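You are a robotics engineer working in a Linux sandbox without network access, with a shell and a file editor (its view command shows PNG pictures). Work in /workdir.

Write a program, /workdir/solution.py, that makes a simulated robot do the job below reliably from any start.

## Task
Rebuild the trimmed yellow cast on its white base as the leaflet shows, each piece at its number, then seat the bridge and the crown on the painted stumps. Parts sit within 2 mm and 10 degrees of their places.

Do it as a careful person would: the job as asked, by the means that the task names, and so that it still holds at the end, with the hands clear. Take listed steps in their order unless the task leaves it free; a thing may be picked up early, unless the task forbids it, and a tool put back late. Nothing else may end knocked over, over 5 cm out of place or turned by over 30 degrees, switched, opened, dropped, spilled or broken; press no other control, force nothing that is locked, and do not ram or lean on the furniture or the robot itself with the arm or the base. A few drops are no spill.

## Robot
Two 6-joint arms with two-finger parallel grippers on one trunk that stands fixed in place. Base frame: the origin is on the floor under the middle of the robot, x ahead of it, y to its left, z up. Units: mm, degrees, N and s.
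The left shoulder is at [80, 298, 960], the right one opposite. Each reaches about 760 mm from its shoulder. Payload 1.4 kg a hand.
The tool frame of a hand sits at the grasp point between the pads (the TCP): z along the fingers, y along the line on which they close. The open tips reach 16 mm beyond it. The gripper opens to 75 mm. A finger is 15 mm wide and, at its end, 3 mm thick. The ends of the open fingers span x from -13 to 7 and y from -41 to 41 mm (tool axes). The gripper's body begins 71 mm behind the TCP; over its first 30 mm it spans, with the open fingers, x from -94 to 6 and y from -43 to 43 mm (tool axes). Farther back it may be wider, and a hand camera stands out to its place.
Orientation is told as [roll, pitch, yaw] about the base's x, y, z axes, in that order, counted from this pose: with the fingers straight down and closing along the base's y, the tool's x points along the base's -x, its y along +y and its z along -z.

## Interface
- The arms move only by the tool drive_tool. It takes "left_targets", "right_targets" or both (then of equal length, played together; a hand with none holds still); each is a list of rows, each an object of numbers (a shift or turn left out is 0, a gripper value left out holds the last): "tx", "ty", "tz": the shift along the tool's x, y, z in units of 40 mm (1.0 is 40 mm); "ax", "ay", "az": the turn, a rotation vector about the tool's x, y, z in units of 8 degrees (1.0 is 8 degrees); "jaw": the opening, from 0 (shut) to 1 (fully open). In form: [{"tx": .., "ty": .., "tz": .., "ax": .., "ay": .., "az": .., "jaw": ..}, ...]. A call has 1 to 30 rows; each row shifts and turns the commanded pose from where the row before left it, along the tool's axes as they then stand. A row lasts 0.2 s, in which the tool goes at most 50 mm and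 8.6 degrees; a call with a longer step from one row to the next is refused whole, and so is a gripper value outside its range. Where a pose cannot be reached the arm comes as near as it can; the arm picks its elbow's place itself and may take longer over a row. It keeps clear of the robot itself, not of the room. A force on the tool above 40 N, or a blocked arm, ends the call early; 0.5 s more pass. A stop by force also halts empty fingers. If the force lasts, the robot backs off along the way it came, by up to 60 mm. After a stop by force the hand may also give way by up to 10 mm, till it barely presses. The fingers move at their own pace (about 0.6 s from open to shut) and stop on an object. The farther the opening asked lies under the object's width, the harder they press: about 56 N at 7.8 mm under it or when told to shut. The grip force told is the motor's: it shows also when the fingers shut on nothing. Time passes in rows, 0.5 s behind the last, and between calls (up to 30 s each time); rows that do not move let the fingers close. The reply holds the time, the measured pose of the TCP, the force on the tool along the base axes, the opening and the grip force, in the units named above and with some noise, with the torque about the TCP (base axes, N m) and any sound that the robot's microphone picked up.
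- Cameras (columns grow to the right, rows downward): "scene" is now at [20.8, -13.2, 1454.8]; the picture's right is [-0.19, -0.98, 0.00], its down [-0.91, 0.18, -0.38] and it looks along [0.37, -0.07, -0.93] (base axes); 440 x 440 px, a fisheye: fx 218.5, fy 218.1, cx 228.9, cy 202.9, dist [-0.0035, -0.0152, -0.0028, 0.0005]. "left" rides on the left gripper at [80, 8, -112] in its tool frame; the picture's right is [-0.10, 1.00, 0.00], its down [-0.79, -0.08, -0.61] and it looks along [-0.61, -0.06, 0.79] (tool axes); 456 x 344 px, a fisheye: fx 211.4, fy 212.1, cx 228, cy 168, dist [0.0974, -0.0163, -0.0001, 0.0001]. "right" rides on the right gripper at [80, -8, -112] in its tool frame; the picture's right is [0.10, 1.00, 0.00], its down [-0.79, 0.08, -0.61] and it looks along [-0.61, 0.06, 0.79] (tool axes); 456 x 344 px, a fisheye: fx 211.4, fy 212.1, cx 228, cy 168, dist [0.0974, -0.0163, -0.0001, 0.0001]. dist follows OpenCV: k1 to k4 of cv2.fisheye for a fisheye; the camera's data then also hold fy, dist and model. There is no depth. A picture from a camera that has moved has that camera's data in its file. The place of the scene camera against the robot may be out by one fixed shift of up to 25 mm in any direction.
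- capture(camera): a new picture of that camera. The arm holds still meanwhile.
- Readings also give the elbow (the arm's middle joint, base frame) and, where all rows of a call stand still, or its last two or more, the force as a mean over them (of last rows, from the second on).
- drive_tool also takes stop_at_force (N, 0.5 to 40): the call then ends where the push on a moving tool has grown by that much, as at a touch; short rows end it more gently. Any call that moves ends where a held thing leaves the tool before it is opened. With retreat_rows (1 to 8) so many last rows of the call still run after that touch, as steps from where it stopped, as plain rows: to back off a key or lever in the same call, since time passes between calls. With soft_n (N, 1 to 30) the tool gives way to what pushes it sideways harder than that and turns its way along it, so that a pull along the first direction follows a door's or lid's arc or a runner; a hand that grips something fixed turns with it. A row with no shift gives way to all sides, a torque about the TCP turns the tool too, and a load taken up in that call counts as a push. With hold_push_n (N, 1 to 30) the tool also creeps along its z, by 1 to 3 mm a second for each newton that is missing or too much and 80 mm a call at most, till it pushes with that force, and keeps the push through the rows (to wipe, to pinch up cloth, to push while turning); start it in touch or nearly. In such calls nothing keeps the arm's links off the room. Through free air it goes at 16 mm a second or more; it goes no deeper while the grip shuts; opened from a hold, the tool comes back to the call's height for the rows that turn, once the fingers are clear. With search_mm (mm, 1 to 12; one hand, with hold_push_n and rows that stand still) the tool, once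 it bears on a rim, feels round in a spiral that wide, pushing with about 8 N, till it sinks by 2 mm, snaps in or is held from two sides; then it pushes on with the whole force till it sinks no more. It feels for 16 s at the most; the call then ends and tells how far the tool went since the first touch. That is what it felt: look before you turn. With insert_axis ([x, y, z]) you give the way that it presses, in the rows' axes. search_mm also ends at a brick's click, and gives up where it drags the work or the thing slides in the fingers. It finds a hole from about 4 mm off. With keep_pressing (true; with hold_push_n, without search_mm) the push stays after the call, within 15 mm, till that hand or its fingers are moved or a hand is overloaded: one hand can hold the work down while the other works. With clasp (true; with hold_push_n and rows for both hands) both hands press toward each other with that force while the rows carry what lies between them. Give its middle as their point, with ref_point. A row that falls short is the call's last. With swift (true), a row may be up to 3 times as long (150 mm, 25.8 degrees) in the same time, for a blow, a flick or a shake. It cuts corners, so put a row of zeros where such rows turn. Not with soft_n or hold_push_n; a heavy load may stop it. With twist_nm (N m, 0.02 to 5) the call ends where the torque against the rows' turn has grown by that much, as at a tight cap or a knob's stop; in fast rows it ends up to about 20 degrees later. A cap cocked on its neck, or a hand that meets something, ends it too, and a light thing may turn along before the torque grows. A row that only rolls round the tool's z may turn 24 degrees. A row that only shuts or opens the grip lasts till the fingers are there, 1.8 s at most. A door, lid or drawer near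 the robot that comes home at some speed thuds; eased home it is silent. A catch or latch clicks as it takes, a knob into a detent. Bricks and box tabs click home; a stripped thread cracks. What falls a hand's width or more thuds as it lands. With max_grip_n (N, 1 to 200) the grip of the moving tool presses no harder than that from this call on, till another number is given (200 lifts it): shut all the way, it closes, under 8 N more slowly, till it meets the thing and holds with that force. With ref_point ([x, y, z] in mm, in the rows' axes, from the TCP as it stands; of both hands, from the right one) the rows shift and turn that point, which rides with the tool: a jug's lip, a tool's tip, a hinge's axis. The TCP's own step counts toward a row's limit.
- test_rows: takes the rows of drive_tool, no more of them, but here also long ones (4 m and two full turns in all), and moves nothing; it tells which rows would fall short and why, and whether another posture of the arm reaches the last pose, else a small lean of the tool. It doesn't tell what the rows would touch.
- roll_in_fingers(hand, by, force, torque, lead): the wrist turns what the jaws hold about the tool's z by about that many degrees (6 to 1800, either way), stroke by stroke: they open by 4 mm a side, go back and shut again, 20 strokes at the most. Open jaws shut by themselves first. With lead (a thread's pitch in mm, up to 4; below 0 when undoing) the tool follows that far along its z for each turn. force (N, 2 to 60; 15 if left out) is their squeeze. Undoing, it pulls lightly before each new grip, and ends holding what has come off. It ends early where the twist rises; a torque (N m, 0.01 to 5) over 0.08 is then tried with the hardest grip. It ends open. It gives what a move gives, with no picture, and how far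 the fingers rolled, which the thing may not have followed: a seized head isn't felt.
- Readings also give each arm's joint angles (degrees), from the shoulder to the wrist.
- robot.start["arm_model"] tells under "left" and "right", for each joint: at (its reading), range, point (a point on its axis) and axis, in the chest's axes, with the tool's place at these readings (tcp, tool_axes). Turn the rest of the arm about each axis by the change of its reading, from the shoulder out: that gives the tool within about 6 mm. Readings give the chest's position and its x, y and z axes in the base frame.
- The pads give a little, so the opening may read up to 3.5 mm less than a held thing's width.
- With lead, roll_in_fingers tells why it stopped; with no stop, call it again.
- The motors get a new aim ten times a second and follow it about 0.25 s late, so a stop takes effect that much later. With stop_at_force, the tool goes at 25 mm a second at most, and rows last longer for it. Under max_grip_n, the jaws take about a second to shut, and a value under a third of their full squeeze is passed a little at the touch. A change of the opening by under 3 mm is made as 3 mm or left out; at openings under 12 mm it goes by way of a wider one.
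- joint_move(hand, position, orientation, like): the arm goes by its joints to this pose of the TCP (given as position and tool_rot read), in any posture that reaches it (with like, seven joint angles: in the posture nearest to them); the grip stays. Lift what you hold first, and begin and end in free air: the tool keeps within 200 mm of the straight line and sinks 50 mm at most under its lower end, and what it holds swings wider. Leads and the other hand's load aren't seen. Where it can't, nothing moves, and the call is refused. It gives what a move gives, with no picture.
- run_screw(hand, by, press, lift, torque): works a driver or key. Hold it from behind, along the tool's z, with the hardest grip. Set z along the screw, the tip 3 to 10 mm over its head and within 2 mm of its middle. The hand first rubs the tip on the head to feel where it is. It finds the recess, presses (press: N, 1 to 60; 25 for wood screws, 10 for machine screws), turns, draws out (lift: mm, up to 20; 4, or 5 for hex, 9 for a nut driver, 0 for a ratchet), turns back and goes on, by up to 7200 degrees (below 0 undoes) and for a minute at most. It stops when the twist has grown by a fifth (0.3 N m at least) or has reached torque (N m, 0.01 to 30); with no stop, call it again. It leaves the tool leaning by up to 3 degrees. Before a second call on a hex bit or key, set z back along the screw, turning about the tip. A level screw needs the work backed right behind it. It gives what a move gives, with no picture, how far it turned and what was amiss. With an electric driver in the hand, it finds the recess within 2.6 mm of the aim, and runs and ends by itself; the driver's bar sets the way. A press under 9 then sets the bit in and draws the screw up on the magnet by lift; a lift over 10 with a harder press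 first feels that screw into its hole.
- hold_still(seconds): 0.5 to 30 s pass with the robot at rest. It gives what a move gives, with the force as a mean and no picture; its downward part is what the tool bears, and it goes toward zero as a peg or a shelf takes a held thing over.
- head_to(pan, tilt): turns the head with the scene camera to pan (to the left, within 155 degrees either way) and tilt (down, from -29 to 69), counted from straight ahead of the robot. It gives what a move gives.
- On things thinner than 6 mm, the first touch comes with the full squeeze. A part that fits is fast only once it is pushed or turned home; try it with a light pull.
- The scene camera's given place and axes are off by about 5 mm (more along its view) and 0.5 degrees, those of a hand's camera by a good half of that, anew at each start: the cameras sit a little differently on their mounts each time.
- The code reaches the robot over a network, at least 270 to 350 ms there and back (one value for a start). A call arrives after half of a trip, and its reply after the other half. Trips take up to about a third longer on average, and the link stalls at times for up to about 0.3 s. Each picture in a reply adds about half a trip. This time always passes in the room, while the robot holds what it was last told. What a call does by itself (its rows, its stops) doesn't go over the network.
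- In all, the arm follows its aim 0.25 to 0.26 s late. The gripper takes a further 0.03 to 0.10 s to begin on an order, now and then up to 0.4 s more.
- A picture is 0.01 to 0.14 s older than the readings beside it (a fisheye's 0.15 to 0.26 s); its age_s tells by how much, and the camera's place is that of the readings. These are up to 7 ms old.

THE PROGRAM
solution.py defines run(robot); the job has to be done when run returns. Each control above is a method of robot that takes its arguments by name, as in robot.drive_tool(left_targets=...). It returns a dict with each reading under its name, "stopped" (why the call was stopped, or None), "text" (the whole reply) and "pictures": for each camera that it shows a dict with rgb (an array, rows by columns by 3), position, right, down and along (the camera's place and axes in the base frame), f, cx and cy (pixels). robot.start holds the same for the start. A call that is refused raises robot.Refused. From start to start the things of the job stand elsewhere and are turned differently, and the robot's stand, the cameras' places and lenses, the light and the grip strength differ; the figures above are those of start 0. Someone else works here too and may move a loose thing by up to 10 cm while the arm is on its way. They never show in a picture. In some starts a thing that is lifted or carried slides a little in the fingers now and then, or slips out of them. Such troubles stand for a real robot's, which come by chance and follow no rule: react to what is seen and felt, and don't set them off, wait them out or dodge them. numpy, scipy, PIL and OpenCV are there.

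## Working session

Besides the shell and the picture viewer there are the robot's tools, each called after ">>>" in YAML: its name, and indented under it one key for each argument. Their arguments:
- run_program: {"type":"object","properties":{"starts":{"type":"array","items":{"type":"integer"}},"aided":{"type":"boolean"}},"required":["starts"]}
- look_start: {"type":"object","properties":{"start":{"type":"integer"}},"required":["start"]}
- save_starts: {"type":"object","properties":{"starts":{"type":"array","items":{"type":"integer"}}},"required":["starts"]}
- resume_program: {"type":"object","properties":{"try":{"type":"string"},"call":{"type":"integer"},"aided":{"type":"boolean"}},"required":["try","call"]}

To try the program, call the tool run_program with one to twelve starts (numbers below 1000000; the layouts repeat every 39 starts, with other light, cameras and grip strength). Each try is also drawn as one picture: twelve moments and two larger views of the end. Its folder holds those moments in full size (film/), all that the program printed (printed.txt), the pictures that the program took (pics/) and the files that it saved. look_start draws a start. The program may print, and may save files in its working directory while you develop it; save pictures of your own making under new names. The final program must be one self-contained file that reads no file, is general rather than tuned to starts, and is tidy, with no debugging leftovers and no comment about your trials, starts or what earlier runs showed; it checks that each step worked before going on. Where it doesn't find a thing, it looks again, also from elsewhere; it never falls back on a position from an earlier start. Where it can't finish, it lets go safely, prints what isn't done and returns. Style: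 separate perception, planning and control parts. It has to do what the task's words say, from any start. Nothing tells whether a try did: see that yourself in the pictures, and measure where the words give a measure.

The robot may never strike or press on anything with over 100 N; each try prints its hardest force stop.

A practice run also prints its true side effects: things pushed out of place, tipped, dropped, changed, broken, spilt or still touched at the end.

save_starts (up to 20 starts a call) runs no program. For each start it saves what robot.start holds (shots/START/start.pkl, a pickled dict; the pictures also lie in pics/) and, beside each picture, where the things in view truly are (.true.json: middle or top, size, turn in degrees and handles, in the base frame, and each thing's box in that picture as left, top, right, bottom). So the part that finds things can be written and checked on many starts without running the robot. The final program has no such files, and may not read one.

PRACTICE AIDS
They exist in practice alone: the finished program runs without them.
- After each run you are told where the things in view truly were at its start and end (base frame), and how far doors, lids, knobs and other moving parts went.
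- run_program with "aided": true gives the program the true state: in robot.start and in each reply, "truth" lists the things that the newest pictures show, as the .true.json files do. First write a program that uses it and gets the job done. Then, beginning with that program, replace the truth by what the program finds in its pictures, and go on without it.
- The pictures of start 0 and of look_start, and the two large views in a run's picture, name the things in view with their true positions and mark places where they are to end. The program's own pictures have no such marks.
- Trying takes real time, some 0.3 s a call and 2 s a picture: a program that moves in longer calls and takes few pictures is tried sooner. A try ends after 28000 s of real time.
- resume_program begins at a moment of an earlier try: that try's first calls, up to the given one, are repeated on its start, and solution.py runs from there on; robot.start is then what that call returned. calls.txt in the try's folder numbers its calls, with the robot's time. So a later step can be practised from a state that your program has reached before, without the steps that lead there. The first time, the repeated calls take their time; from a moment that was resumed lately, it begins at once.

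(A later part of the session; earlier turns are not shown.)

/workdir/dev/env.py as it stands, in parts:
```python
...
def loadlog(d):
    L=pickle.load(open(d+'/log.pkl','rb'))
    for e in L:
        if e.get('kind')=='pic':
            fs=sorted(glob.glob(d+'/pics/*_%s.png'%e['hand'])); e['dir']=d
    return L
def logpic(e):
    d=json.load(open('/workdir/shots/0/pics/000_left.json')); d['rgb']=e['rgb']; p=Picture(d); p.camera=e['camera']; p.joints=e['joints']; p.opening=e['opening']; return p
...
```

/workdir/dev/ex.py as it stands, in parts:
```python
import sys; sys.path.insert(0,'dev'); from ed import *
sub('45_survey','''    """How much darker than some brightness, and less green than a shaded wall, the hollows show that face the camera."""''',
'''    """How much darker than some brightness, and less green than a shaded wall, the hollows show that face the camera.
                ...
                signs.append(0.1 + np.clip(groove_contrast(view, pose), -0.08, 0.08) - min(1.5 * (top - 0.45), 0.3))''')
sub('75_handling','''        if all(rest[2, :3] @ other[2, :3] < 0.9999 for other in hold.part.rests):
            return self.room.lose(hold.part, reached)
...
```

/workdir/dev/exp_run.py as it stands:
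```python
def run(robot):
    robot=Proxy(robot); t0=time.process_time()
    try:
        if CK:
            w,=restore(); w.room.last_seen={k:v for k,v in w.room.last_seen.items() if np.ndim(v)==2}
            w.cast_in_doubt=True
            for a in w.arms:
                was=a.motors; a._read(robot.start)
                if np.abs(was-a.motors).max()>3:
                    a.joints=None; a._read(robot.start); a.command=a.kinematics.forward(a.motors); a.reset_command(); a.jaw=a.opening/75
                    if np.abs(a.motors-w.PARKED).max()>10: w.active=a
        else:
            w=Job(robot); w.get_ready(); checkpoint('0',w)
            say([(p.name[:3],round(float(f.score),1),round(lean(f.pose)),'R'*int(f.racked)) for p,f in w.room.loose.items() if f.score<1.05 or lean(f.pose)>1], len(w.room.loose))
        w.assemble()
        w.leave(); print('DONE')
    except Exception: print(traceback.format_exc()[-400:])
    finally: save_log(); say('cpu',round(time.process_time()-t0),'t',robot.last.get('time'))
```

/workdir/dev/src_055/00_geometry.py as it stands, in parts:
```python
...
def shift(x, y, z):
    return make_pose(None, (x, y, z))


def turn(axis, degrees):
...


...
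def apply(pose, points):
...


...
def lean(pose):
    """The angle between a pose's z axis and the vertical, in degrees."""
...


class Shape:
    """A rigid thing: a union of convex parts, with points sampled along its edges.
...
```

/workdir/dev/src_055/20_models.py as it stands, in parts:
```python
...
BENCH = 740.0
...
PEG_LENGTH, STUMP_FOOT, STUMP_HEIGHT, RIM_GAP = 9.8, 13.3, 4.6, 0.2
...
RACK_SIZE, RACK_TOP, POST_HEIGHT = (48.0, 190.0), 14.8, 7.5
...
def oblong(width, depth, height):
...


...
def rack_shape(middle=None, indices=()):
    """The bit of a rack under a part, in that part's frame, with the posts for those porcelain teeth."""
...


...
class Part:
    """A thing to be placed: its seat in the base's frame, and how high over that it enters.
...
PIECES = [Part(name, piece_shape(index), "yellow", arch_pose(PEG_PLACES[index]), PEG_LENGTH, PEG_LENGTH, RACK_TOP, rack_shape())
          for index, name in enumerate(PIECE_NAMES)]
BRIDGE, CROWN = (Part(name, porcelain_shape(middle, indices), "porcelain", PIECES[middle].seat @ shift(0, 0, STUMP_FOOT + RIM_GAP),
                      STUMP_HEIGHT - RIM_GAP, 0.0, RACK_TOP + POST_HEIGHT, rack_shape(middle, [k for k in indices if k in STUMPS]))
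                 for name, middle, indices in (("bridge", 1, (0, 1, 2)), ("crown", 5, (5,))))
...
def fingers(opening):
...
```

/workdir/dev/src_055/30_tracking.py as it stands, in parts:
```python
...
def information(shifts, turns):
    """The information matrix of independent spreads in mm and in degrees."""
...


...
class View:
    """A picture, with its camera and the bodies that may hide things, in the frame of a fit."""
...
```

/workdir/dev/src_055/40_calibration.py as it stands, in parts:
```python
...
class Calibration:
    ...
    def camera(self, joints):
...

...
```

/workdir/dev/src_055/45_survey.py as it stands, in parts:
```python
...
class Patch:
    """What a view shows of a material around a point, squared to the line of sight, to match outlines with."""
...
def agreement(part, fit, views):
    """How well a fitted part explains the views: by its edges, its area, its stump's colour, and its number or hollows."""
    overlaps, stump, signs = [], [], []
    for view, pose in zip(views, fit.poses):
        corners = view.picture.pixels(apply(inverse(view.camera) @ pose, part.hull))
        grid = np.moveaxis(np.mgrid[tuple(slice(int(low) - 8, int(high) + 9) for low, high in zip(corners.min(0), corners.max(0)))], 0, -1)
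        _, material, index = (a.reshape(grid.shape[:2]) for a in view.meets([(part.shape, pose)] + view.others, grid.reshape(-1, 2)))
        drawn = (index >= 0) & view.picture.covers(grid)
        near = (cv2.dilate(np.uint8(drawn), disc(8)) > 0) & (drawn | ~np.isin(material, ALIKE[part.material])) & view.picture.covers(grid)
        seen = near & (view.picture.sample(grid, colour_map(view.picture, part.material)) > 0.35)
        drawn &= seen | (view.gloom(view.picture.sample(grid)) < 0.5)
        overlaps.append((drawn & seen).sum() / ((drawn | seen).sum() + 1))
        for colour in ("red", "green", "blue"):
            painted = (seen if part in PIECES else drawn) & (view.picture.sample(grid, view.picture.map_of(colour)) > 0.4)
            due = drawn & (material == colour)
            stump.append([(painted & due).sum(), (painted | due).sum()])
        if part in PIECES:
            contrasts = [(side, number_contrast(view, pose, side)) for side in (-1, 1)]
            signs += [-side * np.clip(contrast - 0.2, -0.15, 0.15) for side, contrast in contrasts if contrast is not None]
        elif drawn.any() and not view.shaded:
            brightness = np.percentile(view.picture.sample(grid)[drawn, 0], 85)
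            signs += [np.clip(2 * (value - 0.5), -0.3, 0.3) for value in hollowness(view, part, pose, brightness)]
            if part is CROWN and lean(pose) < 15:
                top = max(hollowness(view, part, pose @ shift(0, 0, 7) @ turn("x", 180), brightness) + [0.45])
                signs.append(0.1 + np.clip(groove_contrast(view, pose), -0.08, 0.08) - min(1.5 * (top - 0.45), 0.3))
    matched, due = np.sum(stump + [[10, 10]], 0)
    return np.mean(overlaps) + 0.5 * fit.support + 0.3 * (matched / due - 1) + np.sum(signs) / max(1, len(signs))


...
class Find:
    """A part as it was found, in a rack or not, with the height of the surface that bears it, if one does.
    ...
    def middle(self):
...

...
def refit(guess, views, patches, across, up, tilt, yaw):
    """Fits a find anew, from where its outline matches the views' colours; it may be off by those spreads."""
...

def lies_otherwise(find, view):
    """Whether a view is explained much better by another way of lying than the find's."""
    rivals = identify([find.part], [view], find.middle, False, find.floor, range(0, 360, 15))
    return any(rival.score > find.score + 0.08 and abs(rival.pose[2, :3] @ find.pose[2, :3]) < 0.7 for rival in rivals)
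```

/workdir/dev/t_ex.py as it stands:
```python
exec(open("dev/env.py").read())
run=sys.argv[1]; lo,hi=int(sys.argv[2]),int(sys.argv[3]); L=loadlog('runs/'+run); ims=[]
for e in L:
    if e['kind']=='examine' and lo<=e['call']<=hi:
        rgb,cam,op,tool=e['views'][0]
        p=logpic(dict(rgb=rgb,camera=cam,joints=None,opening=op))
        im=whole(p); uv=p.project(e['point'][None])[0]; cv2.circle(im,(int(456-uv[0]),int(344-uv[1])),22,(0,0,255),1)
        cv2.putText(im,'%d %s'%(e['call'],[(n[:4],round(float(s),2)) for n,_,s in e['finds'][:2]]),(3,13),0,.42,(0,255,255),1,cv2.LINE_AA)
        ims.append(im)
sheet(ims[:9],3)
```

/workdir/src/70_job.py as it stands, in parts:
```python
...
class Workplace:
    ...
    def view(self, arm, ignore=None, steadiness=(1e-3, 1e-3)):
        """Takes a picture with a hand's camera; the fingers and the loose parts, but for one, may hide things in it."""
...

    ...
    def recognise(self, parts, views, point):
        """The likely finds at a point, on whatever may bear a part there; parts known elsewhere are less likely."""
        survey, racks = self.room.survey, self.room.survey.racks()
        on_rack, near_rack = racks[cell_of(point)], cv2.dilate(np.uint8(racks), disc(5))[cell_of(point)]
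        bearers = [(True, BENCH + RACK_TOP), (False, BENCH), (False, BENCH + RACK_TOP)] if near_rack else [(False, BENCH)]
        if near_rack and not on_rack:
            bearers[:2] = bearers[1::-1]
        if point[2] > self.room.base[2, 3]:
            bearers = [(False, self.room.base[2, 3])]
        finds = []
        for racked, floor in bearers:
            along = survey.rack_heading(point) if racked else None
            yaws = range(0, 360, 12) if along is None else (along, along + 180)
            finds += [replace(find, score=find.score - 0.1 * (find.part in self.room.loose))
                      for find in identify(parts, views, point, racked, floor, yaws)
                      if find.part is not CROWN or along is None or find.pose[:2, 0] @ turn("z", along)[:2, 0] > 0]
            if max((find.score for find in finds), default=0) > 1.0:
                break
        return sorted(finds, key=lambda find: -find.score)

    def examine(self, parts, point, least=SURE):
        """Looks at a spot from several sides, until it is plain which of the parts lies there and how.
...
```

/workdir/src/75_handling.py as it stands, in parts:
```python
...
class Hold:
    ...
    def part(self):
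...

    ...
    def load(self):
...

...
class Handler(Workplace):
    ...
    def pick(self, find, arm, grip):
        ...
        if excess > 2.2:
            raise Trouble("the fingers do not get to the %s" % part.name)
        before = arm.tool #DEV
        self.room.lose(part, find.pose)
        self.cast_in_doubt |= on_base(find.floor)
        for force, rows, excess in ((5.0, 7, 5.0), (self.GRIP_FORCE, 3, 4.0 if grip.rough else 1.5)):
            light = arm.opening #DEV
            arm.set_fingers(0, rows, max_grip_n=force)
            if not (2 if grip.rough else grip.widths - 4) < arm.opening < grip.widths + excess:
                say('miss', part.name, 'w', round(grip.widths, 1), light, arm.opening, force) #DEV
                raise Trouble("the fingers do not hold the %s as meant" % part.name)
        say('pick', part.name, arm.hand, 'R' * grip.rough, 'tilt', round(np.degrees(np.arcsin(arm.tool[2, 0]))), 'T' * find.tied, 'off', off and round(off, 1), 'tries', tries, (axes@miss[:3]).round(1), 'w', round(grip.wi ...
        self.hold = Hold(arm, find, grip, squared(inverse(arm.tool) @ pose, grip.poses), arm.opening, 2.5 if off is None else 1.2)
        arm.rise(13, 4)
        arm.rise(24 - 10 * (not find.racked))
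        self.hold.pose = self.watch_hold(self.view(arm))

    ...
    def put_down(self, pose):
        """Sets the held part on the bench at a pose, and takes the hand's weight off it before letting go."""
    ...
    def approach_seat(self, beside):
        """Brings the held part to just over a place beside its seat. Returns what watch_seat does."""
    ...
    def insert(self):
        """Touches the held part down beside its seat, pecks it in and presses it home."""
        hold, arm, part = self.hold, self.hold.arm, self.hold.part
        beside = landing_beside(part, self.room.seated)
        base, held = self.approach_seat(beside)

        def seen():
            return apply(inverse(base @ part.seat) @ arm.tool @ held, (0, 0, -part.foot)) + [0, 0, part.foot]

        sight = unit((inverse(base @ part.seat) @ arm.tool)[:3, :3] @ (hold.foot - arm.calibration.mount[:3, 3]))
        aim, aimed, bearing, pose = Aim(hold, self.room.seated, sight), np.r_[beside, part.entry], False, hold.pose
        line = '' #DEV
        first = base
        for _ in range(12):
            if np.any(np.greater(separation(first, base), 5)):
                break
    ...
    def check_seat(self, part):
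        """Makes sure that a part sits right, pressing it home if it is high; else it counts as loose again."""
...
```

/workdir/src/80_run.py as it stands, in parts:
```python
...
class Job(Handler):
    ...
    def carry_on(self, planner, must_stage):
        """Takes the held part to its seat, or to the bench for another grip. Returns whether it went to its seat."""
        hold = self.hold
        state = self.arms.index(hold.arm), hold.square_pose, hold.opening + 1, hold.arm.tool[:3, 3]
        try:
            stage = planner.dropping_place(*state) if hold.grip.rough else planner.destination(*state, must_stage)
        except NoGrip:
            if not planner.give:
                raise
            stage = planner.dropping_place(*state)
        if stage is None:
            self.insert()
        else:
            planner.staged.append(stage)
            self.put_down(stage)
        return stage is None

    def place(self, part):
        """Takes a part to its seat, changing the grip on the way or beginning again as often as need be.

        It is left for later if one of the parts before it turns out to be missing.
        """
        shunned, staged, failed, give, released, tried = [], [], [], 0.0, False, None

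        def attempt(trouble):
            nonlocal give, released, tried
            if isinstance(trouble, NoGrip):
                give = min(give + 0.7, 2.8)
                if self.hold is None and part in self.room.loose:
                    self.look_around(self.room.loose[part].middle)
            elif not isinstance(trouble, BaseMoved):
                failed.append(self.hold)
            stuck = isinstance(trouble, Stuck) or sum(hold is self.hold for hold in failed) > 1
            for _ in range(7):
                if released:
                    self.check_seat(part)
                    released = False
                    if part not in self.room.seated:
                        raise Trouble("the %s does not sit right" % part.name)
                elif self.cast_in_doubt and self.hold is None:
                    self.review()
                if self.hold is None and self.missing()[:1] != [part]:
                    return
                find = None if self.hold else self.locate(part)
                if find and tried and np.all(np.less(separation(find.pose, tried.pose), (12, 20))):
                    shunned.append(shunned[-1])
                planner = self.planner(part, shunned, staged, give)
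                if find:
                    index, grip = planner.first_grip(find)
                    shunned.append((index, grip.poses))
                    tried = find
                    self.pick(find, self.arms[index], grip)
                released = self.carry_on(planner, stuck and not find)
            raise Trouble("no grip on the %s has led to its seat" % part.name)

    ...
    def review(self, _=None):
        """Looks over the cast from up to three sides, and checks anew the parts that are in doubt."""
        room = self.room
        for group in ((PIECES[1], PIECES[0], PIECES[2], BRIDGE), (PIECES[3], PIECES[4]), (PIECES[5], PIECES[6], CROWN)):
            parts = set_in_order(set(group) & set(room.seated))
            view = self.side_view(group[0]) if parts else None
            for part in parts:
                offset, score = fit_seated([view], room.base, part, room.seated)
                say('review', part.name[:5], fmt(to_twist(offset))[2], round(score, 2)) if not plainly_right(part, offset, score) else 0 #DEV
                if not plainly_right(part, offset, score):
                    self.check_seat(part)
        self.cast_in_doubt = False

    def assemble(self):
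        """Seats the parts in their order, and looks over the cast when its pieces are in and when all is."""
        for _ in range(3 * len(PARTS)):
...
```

```bash
cd /workdir && cat > dev/t_ex2.py <<'E'
exec(open("dev/env.py").read())
L=pickle.load(open('runs/'+sys.argv[1]+'/log.pkl','rb')); lo,hi=int(sys.argv[2]),int(sys.argv[3])
for e in L:
    if lo<=e['call']<=hi:
        if e.get('kind')=='spots': print(e['call'],'spots',[(m[0],s.round().astype(int).tolist()) for m,s in e['spots']])
        if e.get('kind')=='examine': print(e['call'],e['count'],e['point'].round(),e['racked'],[(n[:5],round(float(s),2),round(lean(p)),p[:3,3].round().astype(int).tolist()) for n,p,s in e['finds'][:2]])
E
python dev/t_ex2.py 059_start91 687 1140 | cut -c1-190 | head -90
```

```text
699 spots [('y', [418, 30, 757]), ('y', [445, 18, 757]), ('y', [424, 48, 757]), ('p', [520, -33, 766]), ('p', [442, -126, 766]), ('p', [562, -9, 766]), ('p', [535, -102, 744])]
701 0 [520. -33. 766.] False [('crown', 1.17, 0, [542, -38, 740]), ('crown', 1.1, 0, [538, -38, 740])]
704 1 [542. -38. 744.] False []
707 1 [542. -38. 744.] False []
709 0 [ 442. -126.  766.] False []
711 0 [562.  -9. 766.] False []
713 0 [ 535. -102.  744.] False []
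713 spots [('y', [373, 114, 746]), ('y', [382, 99, 746]), ('y', [478, 99, 746]), ('y', [289, -69, 757]), ('y', [301, -81, 757]), ('y', [340, -120, 757]), ('p', [373, 180, 766]), ('p', [367, 
715 0 [373. 180. 766.] False [('crown', 1.13, 0, [384, 189, 740]), ('crown', 1.1, 0, [383, 189, 740])]
717 1 [384. 189. 744.] False [('crown', 0.72, 0, [375, 183, 755]), ('crown', 0.72, 0, [375, 183, 755])]
720 1 [384. 189. 744.] False [('crown', 0.29, 117, [383, 186, 747]), ('crown', 0.27, 116, [383, 186, 747])]
722 0 [367. 195. 766.] False [('crown', 1.13, 0, [388, 182, 740]), ('crown', 1.05, 101, [381, 187, 746])]
724 1 [388. 182. 744.] False [('crown', 0.75, 0, [377, 181, 755]), ('crown', 0.75, 93, [376, 184, 760])]
726 2 [377. 181. 758.] False [('crown', 1.14, 95, [369, 189, 760]), ('crown', 1.14, 94, [369, 189, 760])]
728 3 [366. 189. 760.] False [('crown', 1.03, 87, [360, 189, 760]), ('crown', 1.03, 87, [360, 189, 760])]
754 spots [('p', [364, 186, 766]), ('p', [367, 168, 766]), ('p', [379, 192, 744]), ('p', [385, 168, 744])]
756 0 [364. 186. 766.] False [('crown', 1.29, 105, [372, 202, 746]), ('crown', 1.28, 107, [373, 203, 746])]
759 1 [375. 200. 745.] False []
761 1 [375. 200. 745.] False []
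763 0 [367. 168. 766.] False [('crown', 0.93, 0, [390, 162, 740]), ('crown', 0.92, 0, [387, 163, 740])]
765 1 [390. 162. 744.] False []
768 1 [390. 162. 744.] False []
770 0 [379. 192. 744.] False [('crown', 1.05, 0, [390, 179, 740]), ('crown', 1.0, 93, [379, 177, 746])]
772 1 [390. 179. 744.] False [('crown', 0.66, 0, [391, 177, 740]), ('crown', 0.66, 0, [390, 178, 740])]
774 1 [390. 179. 744.] False [('crown', 0.91, 89, [367, 187, 760]), ('crown', 0.91, 89, [367, 187, 760])]
777 2 [367. 184. 760.] False [('crown', 0.95, 95, [366, 189, 760]), ('crown', 0.95, 94, [367, 189, 760])]
807 spots [('p', [367, 186, 766]), ('p', [370, 165, 766]), ('p', [388, 168, 744]), ('p', [382, 192, 744])]
809 0 [367. 186. 766.] False [('crown', 1.28, 106, [377, 201, 746]), ('crown', 1.27, 103, [376, 200, 746])]
812 1 [380. 200. 745.] False [('crown', 0.89, 90, [379, 201, 745]), ('crown', 0.88, 90, [379, 201, 745])]
814 2 [382. 201. 745.] False []
816 0 [370. 165. 766.] False [('crown', 1.02, 79, [393, 162, 744]), ('crown', 1.02, 103, [391, 156, 746])]
818 1 [392. 159. 745.] False []
821 1 [392. 159. 745.] False []
823 0 [388. 168. 744.] False [('crown', 0.98, 88, [381, 178, 745]), ('crown', 0.97, 89, [381, 178, 745])]
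825 1 [381. 182. 745.] False [('crown', 0.87, 92, [384, 183, 745]), ('crown', 0.87, 92, [384, 183, 745])]
828 2 [380. 184. 745.] False [('crown', 0.86, 96, [377, 184, 745]), ('crown', 0.86, 96, [377, 184, 746])]
830 3 [374. 185. 745.] False [('crown', 0.86, 107, [374, 182, 761]), ('crown', 0.85, 107, [374, 183, 761])]
832 0 [382. 192. 744.] False [('crown', 1.07, 87, [385, 177, 745]), ('crown', 1.07, 87, [385, 177, 745])]
834 1 [389. 177. 745.] False []
837 1 [389. 177. 745.] False []
837 spots [('y', [478, 99, 746]), ('p', [520, -33, 766]), ('p', [367, 183, 766]), ('p', [709, -180, 744]), ('p', [373, 165, 766]), ('p', [541, 6, 766]), ('p', [502, -30, 766]), ('p', [487, -
839 0 [520. -33. 766.] False [('crown', 1.22, 98, [534, -31, 746]), ('crown', 1.22, 99, [533, -32, 746])]
842 1 [535. -29. 745.] False []
844 1 [535. -29. 745.] False []
846 0 [367. 183. 766.] False [('crown', 1.0, 0, [372, 184, 755]), ('crown', 0.97, 0, [372, 186, 755])]
848 1 [372. 184. 758.] False [('crown', 1.05, 87, [372, 191, 760]), ('crown', 1.05, 0, [370, 183, 755])]
851 2 [372. 187. 760.] False [('crown', 0.99, 86, [371, 190, 759]), ('crown', 0.99, 86, [371, 190, 759])]
853 3 [370. 186. 760.] False [('crown', 0.97, 89, [369, 190, 760]), ('crown', 0.95, 0, [369, 188, 755])]
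884 spots [('p', [370, 186, 766]), ('p', [343, 156, 766]), ('p', [373, 165, 766]), ('p', [385, 180, 744]), ('p', [388, 156, 744])]
886 0 [370. 186. 766.] False [('crown', 0.98, 93, [377, 177, 760]), ('crown', 0.97, 98, [376, 185, 761])]
889 1 [378. 181. 760.] False [('crown', 0.86, 89, [377, 182, 760]), ('crown', 0.84, 89, [377, 182, 760])]
892 2 [374. 182. 760.] False [('crown', 0.91, 100, [366, 184, 761]), ('crown', 0.91, 90, [367, 184, 760])]
894 3 [370. 184. 760.] False [('crown', 0.92, 0, [371, 182, 755]), ('crown', 0.9, 0, [370, 184, 755])]
910 spots [('p', [370, 183, 766]), ('p', [373, 165, 766]), ('p', [292, 153, 766]), ('p', [307, 132, 744])]
912 0 [370. 183. 766.] False [('crown', 1.3, 106, [380, 200, 746]), ('crown', 1.3, 106, [380, 200, 746])]
915 1 [383. 198. 745.] False []
917 1 [383. 198. 745.] False []
919 0 [373. 165. 766.] False [('crown', 0.87, 0, [394, 158, 740]), ('crown', 0.86, 97, [394, 162, 745])]
921 1 [394. 158. 744.] False []
923 0 [292. 153. 766.] False []
925 0 [307. 132. 744.] False []
925 spots [('p', [520, -33, 766]), ('p', [370, 183, 766]), ('p', [709, -177, 744]), ('p', [370, 165, 766]), ('p', [538, 9, 766]), ('p', [505, -18, 744]), ('p', [454, -63, 744]), ('p', [430, 
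927 0 [520. -33. 766.] False [('crown', 1.12, 0, [540, -34, 740]), ('crown', 1.06, 0, [539, -34, 740])]
929 1 [540. -34. 744.] False [('crown', 0.67, 98, [543, -40, 746]), ('crown', 0.66, 98, [543, -40, 746])]
932 1 [540. -34. 744.] False [('crown', 0.59, 0, [545, -38, 740]), ('crown', 0.58, 0, [544, -38, 740])]
934 0 [370. 183. 766.] False [('crown', 1.32, 103, [379, 202, 746]), ('crown', 1.31, 98, [377, 201, 745])]
937 1 [382. 201. 745.] False [('crown', 0.83, 93, [382, 197, 745]), ('crown', 0.83, 93, [381, 197, 745])]
939 2 [384. 200. 745.] False []
942 0 [ 709. -177.  744.] False []
944 0 [370. 165. 766.] True [('crown', 1.02, 0, [368, 178, 762])]
947 1 [368. 178. 766.] False [('crown', 1.06, 90, [375, 180, 760]), ('crown', 1.06, 90, [375, 180, 760])]
950 2 [372. 182. 760.] False [('crown', 1.06, 95, [373, 188, 760]), ('crown', 1.04, 88, [367, 182, 760])]
953 3 [371. 185. 760.] False [('crown', 1.05, 88, [366, 181, 760]), ('crown', 1.04, 98, [365, 182, 760])]
984 spots [('p', [370, 183, 766]), ('p', [382, 165, 766]), ('p', [400, 168, 744])]
986 0 [370. 183. 766.] False [('crown', 1.18, 104, [382, 197, 746]), ('crown', 1.18, 104, [382, 197, 746])]
989 1 [385. 199. 745.] False [('crown', 0.82, 100, [383, 196, 746]), ('crown', 0.82, 101, [383, 196, 746])]
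991 2 [386. 198. 745.] False []
993 0 [382. 165. 766.] False [('crown', 0.99, 92, [385, 161, 760]), ('crown', 0.98, 93, [385, 161, 760])]
996 1 [386. 165. 760.] False [('crown', 0.8, 0, [385, 169, 755]), ('crown', 0.79, 111, [381, 171, 761])]
999 2 [385. 169. 758.] True [('crown', 0.55, 0, [380, 171, 762]), ('crown', 0.42, 88, [386, 175, 745])]
1001 0 [400. 168. 744.] False [('crown', 1.04, 0, [391, 176, 740]), ('crown', 1.03, 0, [391, 177, 740])]
1003 1 [391. 176. 744.] False [('crown', 0.5, 172, [393, 177, 748]), ('crown', 0.49, 175, [390, 177, 747])]
1006 1 [391. 176. 744.] False [('crown', 0.88, 97, [385, 177, 761]), ('crown', 0.88, 0, [382, 176, 755])]
1009 2 [382. 177. 760.] False [('crown', 1.02, 0, [372, 180, 755]), ('crown', 1.01, 0, [371, 180, 755])]
1059 spots [('y', [454, 99, 746]), ('p', [430, 105, 744]), ('p', [520, -30, 766]), ('p', [460, 117, 744]), ('p', [526, -45, 766]), ('p', [508, -87, 744]), ('p', [418, 93, 744]), ('p', [523, 
1061 0 [430. 105. 744.] False []
1063 0 [520. -30. 766.] False [('crown', 1.16, 0, [547, -46, 740]), ('crown', 1.12, 0, [548, -46, 740])]
1066 1 [547. -46. 744.] False []
1068 1 [547. -46. 744.] False []
1070 0 [460. 117. 744.] False [('crown', 0.95, 0, [469, 114, 740]), ('crown', 0.94, 0, [469, 114, 740])]
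```

```bash
cd /workdir && sed -n 95,250p src/20_models.py | cut -c1-170; python dev/t_ex.py 059_start91 722 777 | tail -3
```

```text
def tooth(width, depth, height, upper_width, upper_depth):
    upper = width * upper_width, depth * upper_depth
    return np.vstack([oval(0.8 * width, 0.8 * depth, 12.6), oval(width, depth, 15.1),
                      oval(*upper, height - 1.7), oval(0.65 * upper[0], 0.6 * upper[1], height)])


def piece_shape(index):
    own = inverse(arch_pose(PEG_PLACES[index]))
    start, end = ENDS[index]
    teeth = [(side * place, size) for place, *size in TEETH for side in (-1, 1)
             if start < side * place < end and index not in STUMPS]
    half = DIE_SECTION if index in STUMPS else GUM_SECTION if teeth else GAP_SECTION
    section = [(0, side * y - 0.2 * (len(teeth) > 1), z) for y, z in half for side in (-1, 1)]
    slices = [apply(own @ arch_pose(place), section) for place in np.linspace(start, end, max(1, len(teeth)) + 1)]
    parts = [(np.vstack(pair), "yellow") for pair in zip(slices, slices[1:])]
    parts += [(apply(own @ arch_pose(place), tooth(*size)), "yellow") for place, size in teeth]
    peg = zip(LARGE_PEG if len(teeth) > 1 else SMALL_PEG, (0.3, -PEG_LENGTH))
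    parts.append(([(side * width / 2, y * length / 2, z) for (length, outer, inner), z in peg
                   for y, width in ((-1, outer), (1, inner)) for side in (-1, 1)], "yellow"))
    if index in STUMPS:
        colour, foot, top = STUMPS[index]
        parts.append((np.vstack([oblong(*foot, STUMP_FOOT - 0.1), oblong(*top, STUMP_FOOT + STUMP_HEIGHT)]), colour))
    return Shape(parts)


def porcelain_shape(middle, indices):
    """Porcelain teeth in the frame of the middle one, which is at the level of their rims."""
    parts, hollows = [], []
    for index in indices:
        rim, *rings = CAPS[index]
        pose = inverse(arch_pose(PEG_PLACES[middle])) @ arch_pose(PEG_PLACES[index])
        points = np.vstack([oblong(*rim) if index in STUMPS else oval(*rim)] + [oval(*size, 12) for size in rings])
        parts.append((apply(pose, points), "porcelain"))
        if index in STUMPS:
            hollows.append((apply(pose, oblong(rim[0] - 1, rim[1] - 1, 0)[::-1]), (0, 0, -1), "dark"))
    return Shape(parts, hollows)


def centre_of_mass(shape):
    return np.average([points.mean(0) for points in shape.parts], 0, [ConvexHull(points).volume for points in shape.parts])


def resting_poses(shape):
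    """The poses in which a shape lies on the plane z = 0, the steadiest first. Of near ones, the squarest counts."""
    middle, hull, found = centre_of_mass(shape), ConvexHull(shape.corners), []
    for plane in np.unique(hull.equations.round(3), axis=0):
        axes = Rotation.align_vectors([[0, 0, -1]], [plane[:3]])[0].as_matrix()
        points = (shape.corners - middle) @ axes.T
        height = -points[:, 2].min()
        foot = ConvexHull(points[points[:, 2] < 0.25 - height, :2], qhull_options="QJ")
        steadiness, square = -foot.equations[:, 2].max() / height, np.abs(plane[:3]).max() > 0.98
        if steadiness > (-0.02 if square else 0.045):
            found.append((square, steadiness, shift(0, 0, height) @ make_pose(axes) @ shift(*-middle)))
    poses = []
    for _, steadiness, pose in sorted(found, key=lambda item: item[:2], reverse=True):
        if all(pose[2, :3] @ other[2, :3] < 0.95 for _, other in poses):
            poses.append((steadiness, pose))
    return [pose for _, pose in sorted(poses, key=lambda item: -item[0])]


def rack_shape(middle=None, indices=()):
    """The bit of a rack under a part, in that part's frame, with the posts for those porcelain teeth."""
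    top = -POST_HEIGHT if indices else 0.0
    posts = [(apply(inverse(arch_pose(PEG_PLACES[middle])) @ arch_pose(PEG_PLACES[index]),
                    np.vstack([oblong(*STUMPS[index][1], z) for z in (top, 0)])), "porcelain") for index in indices]
    return Shape([(box((-20, -20, top - RACK_TOP), (20, 20, top)), "wood")] + posts, spacing=20)


@dataclass(eq=False)
class Part:
    """A thing to be placed: its seat in the base's frame, and how high over that it enters.

    It stands upright on the plane z = -foot of its own frame. In a rack, its origin is at the height racked.
    On the bench it stays in its rests; let go in one of its leans, it falls upright.
    """
    name: str
    shape: Shape
    material: str
    seat: np.ndarray
    entry: float
    foot: float
    racked: float
    rack: Shape

    def __post_init__(self):
        self.hull = self.shape.corners[ConvexHull(self.shape.corners).vertices]
        self.middle = middle_of(self.hull)
        self.wide = np.ptp(self.hull[:, 0]) > 20
        self.upright = shift(*-self.middle[:2], self.foot)
        rests, leans = [pose for pose in resting_poses(self.shape) if lean(pose) > 15], []
        if self.material == "porcelain":
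            rests = [pose for pose in rests if lean(pose) > 80 and np.abs(pose[2, :2 - self.wide]).min() < 0.2]
            leans = [turn(axis, angle) @ self.upright for axis in "xy" for angle in (-27, 27)]
        self.rests = [self.upright] + rests
        self.leans = [shift(0, 0, -apply(pose, self.hull)[:, 2].min()) @ pose for pose in leans]


PIECES = [Part(name, piece_shape(index), "yellow", arch_pose(PEG_PLACES[index]), PEG_LENGTH, PEG_LENGTH, RACK_TOP, rack_shape())
          for index, name in enumerate(PIECE_NAMES)]
BRIDGE, CROWN = (Part(name, porcelain_shape(middle, indices), "porcelain", PIECES[middle].seat @ shift(0, 0, STUMP_FOOT + RIM_GAP),
                      STUMP_HEIGHT - RIM_GAP, 0.0, RACK_TOP + POST_HEIGHT, rack_shape(middle, [k for k in indices if k in STUMPS]))
                 for name, middle, indices in (("bridge", 1, (0, 1, 2)), ("crown", 5, (5,))))
PARTS = PIECES + [BRIDGE, CROWN]


def set_in_order(parts):
    return [part for part in PARTS if part in parts]


@functools.lru_cache(maxsize=None)
def cast_shape(seated):
    """The base with those parts in their seats."""
    lumps = list(zip(BASE.parts, BASE.materials))
    for part in seated:
        lumps += [(apply(part.seat, points), material) for points, material in zip(part.shape.parts, part.shape.materials)]
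    return Shape(lumps, [mark for mark, piece in zip(BASE.marks, PIECES) if piece not in seated], spacing=1.3)


# The leaflet's frame is on the bench under the middle of its lower edge, with y toward its back.
LEAFLET_WIDTH, LEAFLET_LENGTH, LEAFLET_LEAN, LEAFLET_DEPTH = 420.0, 297.0, 30.0, 193.0
LEAFLET_FACE = shift(0, 0, 7.5) @ turn("x", -LEAFLET_LEAN)
LEAFLET = Shape([(apply(LEAFLET_FACE, box((-LEAFLET_WIDTH / 2, 0, 0), (LEAFLET_WIDTH / 2, 1, LEAFLET_LENGTH))), "white")], spacing=6)

# The hand, in its tool frame.
CAMERA_AXES = np.array([[-0.0978, 0.9952, 0.0], [-0.7864, -0.0773, -0.6127], [-0.6098, -0.0599, 0.7903]]).T
FULL_OPENING = 75.0


def camera_mount(hand):
    mirror = np.diag([1.0, 1.0 if hand == "left" else -1.0, 1.0])
    axes = mirror @ CAMERA_AXES @ np.diag([mirror[1, 1], 1, 1])
    return make_pose(Rotation.from_matrix(axes).as_matrix(), mirror @ [80, 8, -112])


# Cuts through a finger: z, the x of its back edge, and from the closing plane the y of the inner
# and outer face at its front edge and of the inner face at its back edge.
FINGER_FRONT = 6.0
FINGER_CUTS = ((15.4, -6.7, 0.0, 2.55, 0.0), (-11.7, -32.0, 1.2, 7.44, 1.2), (-38.0, -64.0, 3.0, 18.4, 5.0), (-60.0, -90.0, 4.0, 24.0, 6.0))
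# The corners of a finger's inner face, and the point between the pads that a grip is steered by.
PAD_CORNERS = np.array([(6.5, 0, 16), (-5.5, 0, 16), (-32, 0, -11.7), (-64, 0, -38), (6.5, 0, -38)])
PAD_MIDDLE = np.array([0.0, 0.0, 12.0])


@functools.lru_cache(maxsize=None)
def fingers_shape(tenths):
    """Both fingers in the tool's frame, at an opening in tenths of a mm."""
    parts = []
    for side in (-1, 1):
        cuts = [[(x, side * (tenths / 20 + y), z) for x, y in ((FINGER_FRONT, inner), (FINGER_FRONT, outer), (back, rear), (back, rear + 0.5 * outer))]
                for z, back, inner, outer, rear in FINGER_CUTS]
        parts += [(cuts[0] + cuts[1], "black"), (cuts[1] + cuts[2], "black"), (cuts[2] + cuts[3], "hidden")]
    return Shape(parts, spacing=1.5)


def fingers(opening):
    return fingers_shape(max(0, round(10 * opening)))
```

View /workdir/dev/a.png

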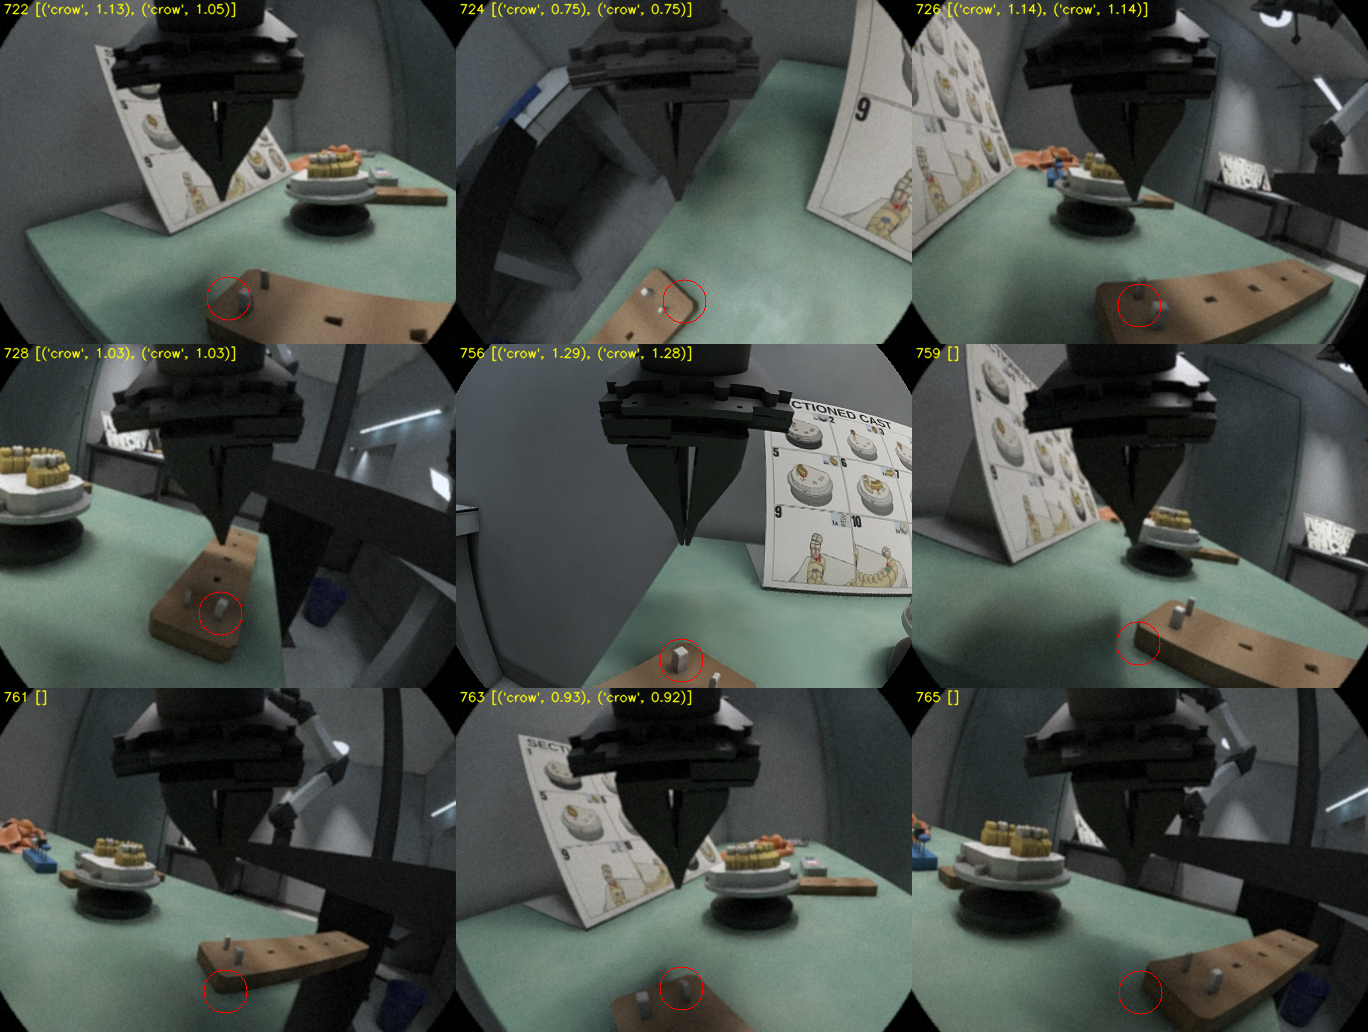

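```bash
cd /workdir && cat dev/t_cr6.py; sed -n 60,94p src/20_models.py | cut -c1-170; cat dev/t_ex.py | head -20
```

```text
exec(open("/workdir/dev/env.py").read())
C=pickle.load(open('dev/crowns.pkl','rb')); bad=0
for k in eval(sys.argv[1]):
    o=C[k]; views=[]; point=o['point']
    for rgb,cam,op,tool in o['views']:
        p=logpic(dict(rgb=rgb,camera=cam,joints=None,opening=op)); views.append(View(p,cam,[(fingers(op),tool)],information(2.5,1.0)))
    t0=time.time(); F=identify([CROWN],views,np.r_[o['truth']['centre'][:2],744.5],False,BENCH,range(0,360,12)); t=o['truth']
    best={}
    for f in F: best.setdefault(int(np.digitize(lean(f.pose),[30,102,150])),f)
    f=F[0]; sides=[unit(v.camera[:3,3]-f.middle) for v in views]
    print(k,'t%d'%t['tilt'],'f%d'%lean(f.pose),'OK ' if abs(lean(f.pose)-t['tilt'])<16 else 'BAD',[round(float(best[c].score),2) for c in sorted(best)],'face %.1f'%max(-f.pose[:3,2]@s for s in sides),'yaw %d'%((heading(f.pose)-t['yaw']+90)%180-90) if t['tilt']<5 else '','%.0fs'%(time.time()-t0))
# Place, width, depth, height, and the share of the width and of the depth that is left near the top.
TEETH = ((2.4, 4.1, 5.6, 21.2, 1.0, 0.54), (8.2, 4.9, 5.5, 21.3, 1.0, 0.54), (14.65, 6.1, 7.0, 20.9, 0.82, 0.59),
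         (21.4, 5.6, 8.1, 19.8, 1.0, 0.94), (28.6, 6.4, 8.3, 19.7, 0.91, 0.94), (48.3, 9.3, 9.7, 20.8, 1.0, 0.98))
# Length, outer width and inner width, at the root and at the tip.
SMALL_PEG, LARGE_PEG = ((7.1, 3.8, 2.8), (5.8, 2.6, 1.85)), ((7.1, 7.9, 4.9), (5.6, 6.5, 4.1))
# The colour, and the width and depth at the foot and at the top.
STUMPS = {0: ("red", (5.5, 6.0), (4.2, 4.8)), 2: ("blue", (3.3, 5.1), (2.4, 3.9)), 5: ("green", (5.5, 6.0), (4.2, 4.8))}
# The porcelain teeth, by the piece that they sit on: width, depth and height of the rim and of three rings.
CAPS = {0: ((7.3, 8.2, 0), (9.2, 10.3, 2.8), (9.5, 10.0, 5.5), (7.7, 7.9, 7.6)),
        1: ((5.4, 4.9, 1.2), (10.3, 10.5, 3.0), (10.5, 10.1, 5.6), (8.3, 7.7, 7.7)),
        2: ((4.8, 6.3, 0), (6.6, 8.5, 3.4), (6.8, 8.0, 5.7), (4.4, 6.4, 7.8)),
        5: ((7.2, 7.5, 0), (9.8, 10.4, 3.0), (9.6, 9.9, 4.9), (8.4, 8.2, 7.0))}
# The racks: a board, and the height at which the porcelain sits on its posts.
RACK_SIZE, RACK_TOP, POST_HEIGHT = (48.0, 190.0), 14.8, 7.5


def arch_pose(place):
    x = 26.04 * np.sin(np.linspace(-1.5, 1.5, 601))
    y = 23.83 - 46.87 * (1 - np.abs(x / 26.04) ** 2.25) ** (1 / 2.25)
    length = np.r_[0, np.cumsum(np.hypot(np.diff(x), np.diff(y)))]
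    angle = np.degrees(np.arctan2(np.gradient(y), np.gradient(x)))
    x, y, angle = (np.interp(place + length[-1] / 2, length, column) for column in (x, y, angle))
    return shift(x, y, 0) @ turn("z", angle)


def oval(width, depth, height, corners=8):
    circle = ring(1, 2 * corners)[1::2]
    outline = np.sign(circle) * np.abs(circle) ** 0.77 * [width, depth] * (0.49 + 0.24 / corners)
    return np.c_[outline, np.full(corners, height)]


def oblong(width, depth, height):
    return np.array([(x * width / 2, y * depth / 2, height) for x, y in ((-1, -1), (1, -1), (1, 1), (-1, 1))])


exec(open("dev/env.py").read())
run=sys.argv[1]; lo,hi=int(sys.argv[2]),int(sys.argv[3]); L=loadlog('runs/'+run); ims=[]
for e in L:
    if e['kind']=='examine' and lo<=e['call']<=hi:
        rgb,cam,op,tool=e['views'][0]
        p=logpic(dict(rgb=rgb,camera=cam,joints=None,opening=op))
        im=whole(p); uv=p.project(e['point'][None])[0]; cv2.circle(im,(int(456-uv[0]),int(344-uv[1])),22,(0,0,255),1)
        cv2.putText(im,'%d %s'%(e['call'],[(n[:4],round(float(s),2)) for n,_,s in e['finds'][:2]]),(3,13),0,.42,(0,255,255),1,cv2.LINE_AA)
        ims.append(im)
sheet(ims[:9],3)
```

```bash
cd /workdir && grep -n "STUMP_HEIGHT\b" src/20_models.py | head -2; cat > dev/t_post.py <<'E'
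exec(open("dev/env.py").read())
L=loadlog('runs/059_start91'); seqs=[]
for e in L:
    if e['kind']=='examine' and e['call']>690:
        if e['count']==0: cur=[]
        cur=cur[:e['count']]+e['views']
        if e['finds'] and len(cur)>1 and e['finds'][0][2]>0.8: seqs.append((e['call'],list(cur),e['finds'][0],e['racked']))
def mkviews(vs): return [View(logpic(dict(rgb=rgb,camera=cam,joints=None,opening=op)),cam,[(fingers(op),tool)],information(2.5,1.0)) for rgb,cam,op,tool in vs]
def post(h,w=1): return Part("post",Shape([(np.vstack([oblong(4.2*w,4.8*w,z) for z in (0,h)]),"porcelain")]),"porcelain",np.eye(4),0,0,0,rack_shape())
_h=hollowness
def hollowness(view,part,*a): return _h(view,part,*a) if part.shape.marks else []
POSTS=[post(10),post(12.5),post(12.5,1.2)]
def test(views,mid):
    out=[]
    for P in POSTS:
        pt=np.r_[mid[:2],BENCH+RACK_TOP+6]
        patches=[Patch(v,'porcelain',pt,13) for v in views]
        out.append(max(refit(Find(P,shift(*mid[:2],mid[2])@turn('z',y),False,mid[2]),views,patches,7,1.0,0.4,20)[0].score for y in (0,30,60)))
    return np.round(out,2)
for call,vs,(n,pose,s),r in seqs:
    mid=apply(pose,CROWN.middle); print(call,len(vs),r,mid.round(),'crown %.2f'%s,test(mkviews(vs),np.r_[mid[:2],BENCH+RACK_TOP]))
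C=pickle.load(open('dev/crowns.pkl','rb'))
for k in range(1,44,4):
    o=C[k]; print('true',k,o['truth']['tilt'],test(mkviews(o['views']),np.r_[o['truth']['centre'][:2],BENCH]))
E
python dev/t_post.py 2>&1 | cut -c1-150 | tail -50
```

```text
55:PEG_LENGTH, STUMP_FOOT, STUMP_HEIGHT, RIM_GAP = 9.8, 13.3, 4.6, 0.2
116:        parts.append((np.vstack([oblong(*foot, STUMP_FOOT - 0.1), oblong(*top, STUMP_FOOT + STUMP_HEIGHT)]), colour))
726 3 False [366. 189. 760.] crown 1.14 [0.88 0.99 0.99]
728 4 False [363. 189. 760.] crown 1.03 [0.9  1.   1.02]
774 2 False [367. 184. 760.] crown 0.91 [1.08 1.1  1.06]
777 3 False [367. 185. 760.] crown 0.95 [1.04 1.07 1.08]
812 2 False [382. 201. 745.] crown 0.89 [0.44 0.42 0.54]
825 2 False [380. 184. 745.] crown 0.87 [0.89 1.   1.05]
828 3 False [374. 185. 745.] crown 0.86 [0.91 1.   0.95]
830 4 False [371. 183. 760.] crown 0.86 [0.93 1.   0.97]
848 2 False [372. 187. 760.] crown 1.05 [0.91 1.05 1.07]
851 3 False [370. 186. 760.] crown 0.99 [0.92 1.1  1.12]
853 4 False [369. 187. 760.] crown 0.97 [0.97 1.12 1.16]
889 2 False [374. 182. 760.] crown 0.86 [0.96 1.1  1.19]
892 3 False [370. 184. 760.] crown 0.91 [0.87 1.07 1.12]
894 4 False [371. 182. 758.] crown 0.92 [0.85 1.01 1.05]
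937 2 False [384. 200. 745.] crown 0.83 [0.36 0.44 0.52]
947 2 False [372. 182. 760.] crown 1.06 [0.77 1.03 1.13]
950 3 False [371. 185. 760.] crown 1.06 [0.87 1.06 1.12]
953 4 False [369. 183. 760.] crown 1.05 [0.78 1.04 1.09]
989 2 False [386. 198. 745.] crown 0.82 [0.39 0.54 0.65]
996 2 False [385. 169. 758.] crown 0.80 [1.08 1.03 0.82]
1006 2 False [382. 177. 760.] crown 0.88 [0.79 0.83 1.01]
1009 3 False [372. 180. 758.] crown 1.02 [0.98 1.01 0.99]
1123 2 False [521. -37. 760.] crown 1.12 [0.97 1.06 1.1 ]
1126 3 False [522. -33. 760.] crown 1.14 [1.01 1.09 1.08]
1128 4 False [521. -34. 760.] crown 1.15 [1.03 1.11 1.12]
Traceback (most recent call last):
  File "/workdir/dev/t_post.py", line 22, in <module>
    C=pickle.load(open('dev/crowns.pkl','rb'))
                  ~~~~^^^^^^^^^^^^^^^^^^^^^^^
FileNotFoundError: [Errno 2] No such file or directory: 'dev/crowns.pkl'
```

```bash
cd /workdir && cat > dev/t_post2.py <<'E'
src=open('dev/t_post.py').read()
exec(open("dev/env.py").read())
exec(src[src.index('def mkviews'):src.index('for call,vs')])
POSTS=[post(12.1,1.1)]
for run in ['055_start23','056_start27','057_start28','058_start78','058_start79','058_start81','058_start85','058_start86','058_start90','058_start93']:
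    L=loadlog('runs/'+run); cur=[]; out=[]
    for e in L:
        if e['kind']=='examine':
            if e['count']==0: cur=[]
            cur=cur[:e['count']]+e['views']
            if e['finds'] and len(cur)>1 and e['finds'][0][0]=='crown':
                n,pose,s=e['finds'][0]; mid=apply(pose,CROWN.middle)
                out.append('%s%d %.2f/%.2f'%('R'*e['racked'],lean(pose),s,test(mkviews(cur),np.r_[mid[:2],BENCH+RACK_TOP*e['racked']])[0]))
    print(run,out)
E
python dev/t_post2.py 2>&1 | cut -c1-250 | tail -50
```

```text
055_start23 []
056_start27 ['0 0.73/0.61', '0 1.06/0.74', '0 1.00/0.67']
057_start28 []
058_start78 ['R0 1.09/0.61']
058_start79 ['R0 1.16/0.66', '0 1.13/0.61']
058_start81 ['R0 1.26/0.70', '0 1.25/0.71']
058_start85 ['R0 1.30/0.70', 'R0 1.29/0.75', '0 1.10/0.70']
058_start86 ['R0 1.21/0.69', '0 1.02/0.62', '0 1.08/0.61', '0 1.11/0.64']
058_start90 ['R0 1.29/0.64']
058_start93 ['R0 1.26/0.64', '0 1.20/0.69', '0 1.17/0.68', '0 1.12/0.70']
```

```bash
cd /workdir && cat > /tmp/e1.py <<'E'
import sys; sys.path.insert(0,'dev'); from ed import *
sub('20_models', '''PARTS = PIECES + [BRIDGE, CROWN]
''', '''PARTS = PIECES + [BRIDGE, CROWN]
# A rack's bare post, which has the colour of porcelain.
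POST = Part("post", Shape([(np.vstack([oblong(4.6, 5.3, z) for z in (0, POST_HEIGHT + STUMP_HEIGHT)]), "porcelain")]),
            "porcelain", np.eye(4), 0.0, 0.0, RACK_TOP, rack_shape())
''')
sub('45_survey', '''        elif drawn.any() and not view.shaded:''', '''        elif part.shape.marks and drawn.any() and not view.shaded:''')
sub('45_survey', '''def lies_otherwise(find, view):''', '''def is_post(find, views):
    """Whether what passes for the crown in several views is a rack's bare post."""
    eye, floor = views[0].camera[:3, 3], BENCH + RACK_TOP
    point = eye + (find.middle - eye) * (floor + POST.middle[2] - eye[2]) / (find.middle[2] - eye[2])
    patches = [Patch(view, POST.material, point, 13) for view in views]
    guesses = [Find(POST, shift(*point[:2], floor) @ turn("z", yaw), floor=floor) for yaw in (0, 30, 60)]
    return max(refit(guess, views, patches, 7, 1.0, 0.4, 20)[0].score for guess in guesses) > 0.87


def lies_otherwise(find, view):''')
sub('70_job', '''        return sorted(finds, key=lambda find: -find.score)

    def examine''', '''        finds.sort(key=lambda find: -find.score)
        return [] if finds and finds[0].part is CROWN and len(views) > 1 and is_post(finds[0], views) else finds

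    def examine''')
sub('75_handling', '''(2 if grip.rough else grip.widths - 4)''', '''(2 if grip.rough else grip.widths - 2.7)''')
sub('75_handling', '''        self.cast_in_doubt = False

    def in_sight''', '''        self.cast_in_doubt = False
        self.offered = False

    def in_sight''')
sub('75_handling', '''        """Touches the held part down beside its seat, pecks it in and presses it home."""''', '''        """Offers the held part to its seat: touches it down beside that, pecks it in and presses it home."""''')
sub('75_handling', '''        base, held = self.approach_seat(beside)

''', '''        base, held = self.approach_seat(beside)
        self.offered = True

''')
sub('80_run', '''        """Takes the held part to its seat, or to the bench for another grip. Returns whether it went to its seat."""
        hold = self.hold
''', '''        """Takes the held part to its seat, or to the bench for another grip."""
        hold, self.offered = self.hold, False
''')
sub('80_run', '''            self.put_down(stage)
        return stage is None
''', '''            self.put_down(stage)
''')
sub('80_run', '''give, released, tried = [], [], [], 0.0, False, None''', '''give, tried = [], [], [], 0.0, None''')
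sub('80_run', '''nonlocal give, released, tried''', '''nonlocal give, tried''')
sub('80_run', '''                if released:
                    self.check_seat(part)
                    released = False
''', '''                if self.offered and self.hold is None:
                    self.check_seat(part)
                    self.offered = False
''')
sub('80_run', '''                released = self.carry_on(''', '''                self.carry_on(''')
E
python /tmp/e1.py && sed -i 's/            w.cast_in_doubt=True/            w.cast_in_doubt=True; w.offered=False/' dev/exp_run.py && sed -n 68,105p src/80_run.py && cat > dev/t_post3.py <<'E'
src=open('dev/t_post.py').read()
exec(src[:src.index('def post(')])
for call,vs,(n,pose,s),r in seqs: print(call,'%.2f'%s,is_post(Find(CROWN,pose),mkviews(vs)),end='; ')
E
python dev/t_post3.py
```

```text
        except NoGrip:
            if not planner.give:
                raise
            stage = planner.dropping_place(*state)
        if stage is None:
            self.insert()
        else:
            planner.staged.append(stage)
            self.put_down(stage)

    def place(self, part):
        """Takes a part to its seat, changing the grip on the way or beginning again as often as need be.

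        It is left for later if one of the parts before it turns out to be missing.
        """
        shunned, staged, failed, give, tried = [], [], [], 0.0, None

        def attempt(trouble):
            nonlocal give, tried
            if isinstance(trouble, NoGrip):
                give = min(give + 0.7, 2.8)
                if self.hold is None and part in self.room.loose:
                    self.look_around(self.room.loose[part].middle)
            elif not isinstance(trouble, BaseMoved):
                failed.append(self.hold)
            stuck = isinstance(trouble, Stuck) or sum(hold is self.hold for hold in failed) > 1
            for _ in range(7):
                if self.offered and self.hold is None:
                    self.check_seat(part)
                    self.offered = False
                    if part not in self.room.seated:
                        raise Trouble("the %s does not sit right" % part.name)
                elif self.cast_in_doubt and self.hold is None:
                    self.review()
                if self.hold is None and self.missing()[:1] != [part]:
                    return
                find = None if self.hold else self.locate(part)
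                if find and tried and np.all(np.less(separation(find.pose, tried.pose), (12, 20))):
726 1.14 True; 728 1.03 True; 774 0.91 True; 777 0.95 True; 812 0.89 True; 825 0.87 True; 828 0.86 True; 830 0.86 True; 848 1.05 True; 851 0.99 True; 853 0.97 True; 889 0.86 True; 892 0.91 True; 894 0.92 True; 937 0.83 True; 947 1.06 True; 950 1.06 True; 953 1.05 True; 989 0.82 True; 996 0.80 True; 1006 0.88 True; 1009 1.02 True; 1123 1.12 True; 1126 1.14 True; 1128 1.15 True; 
```

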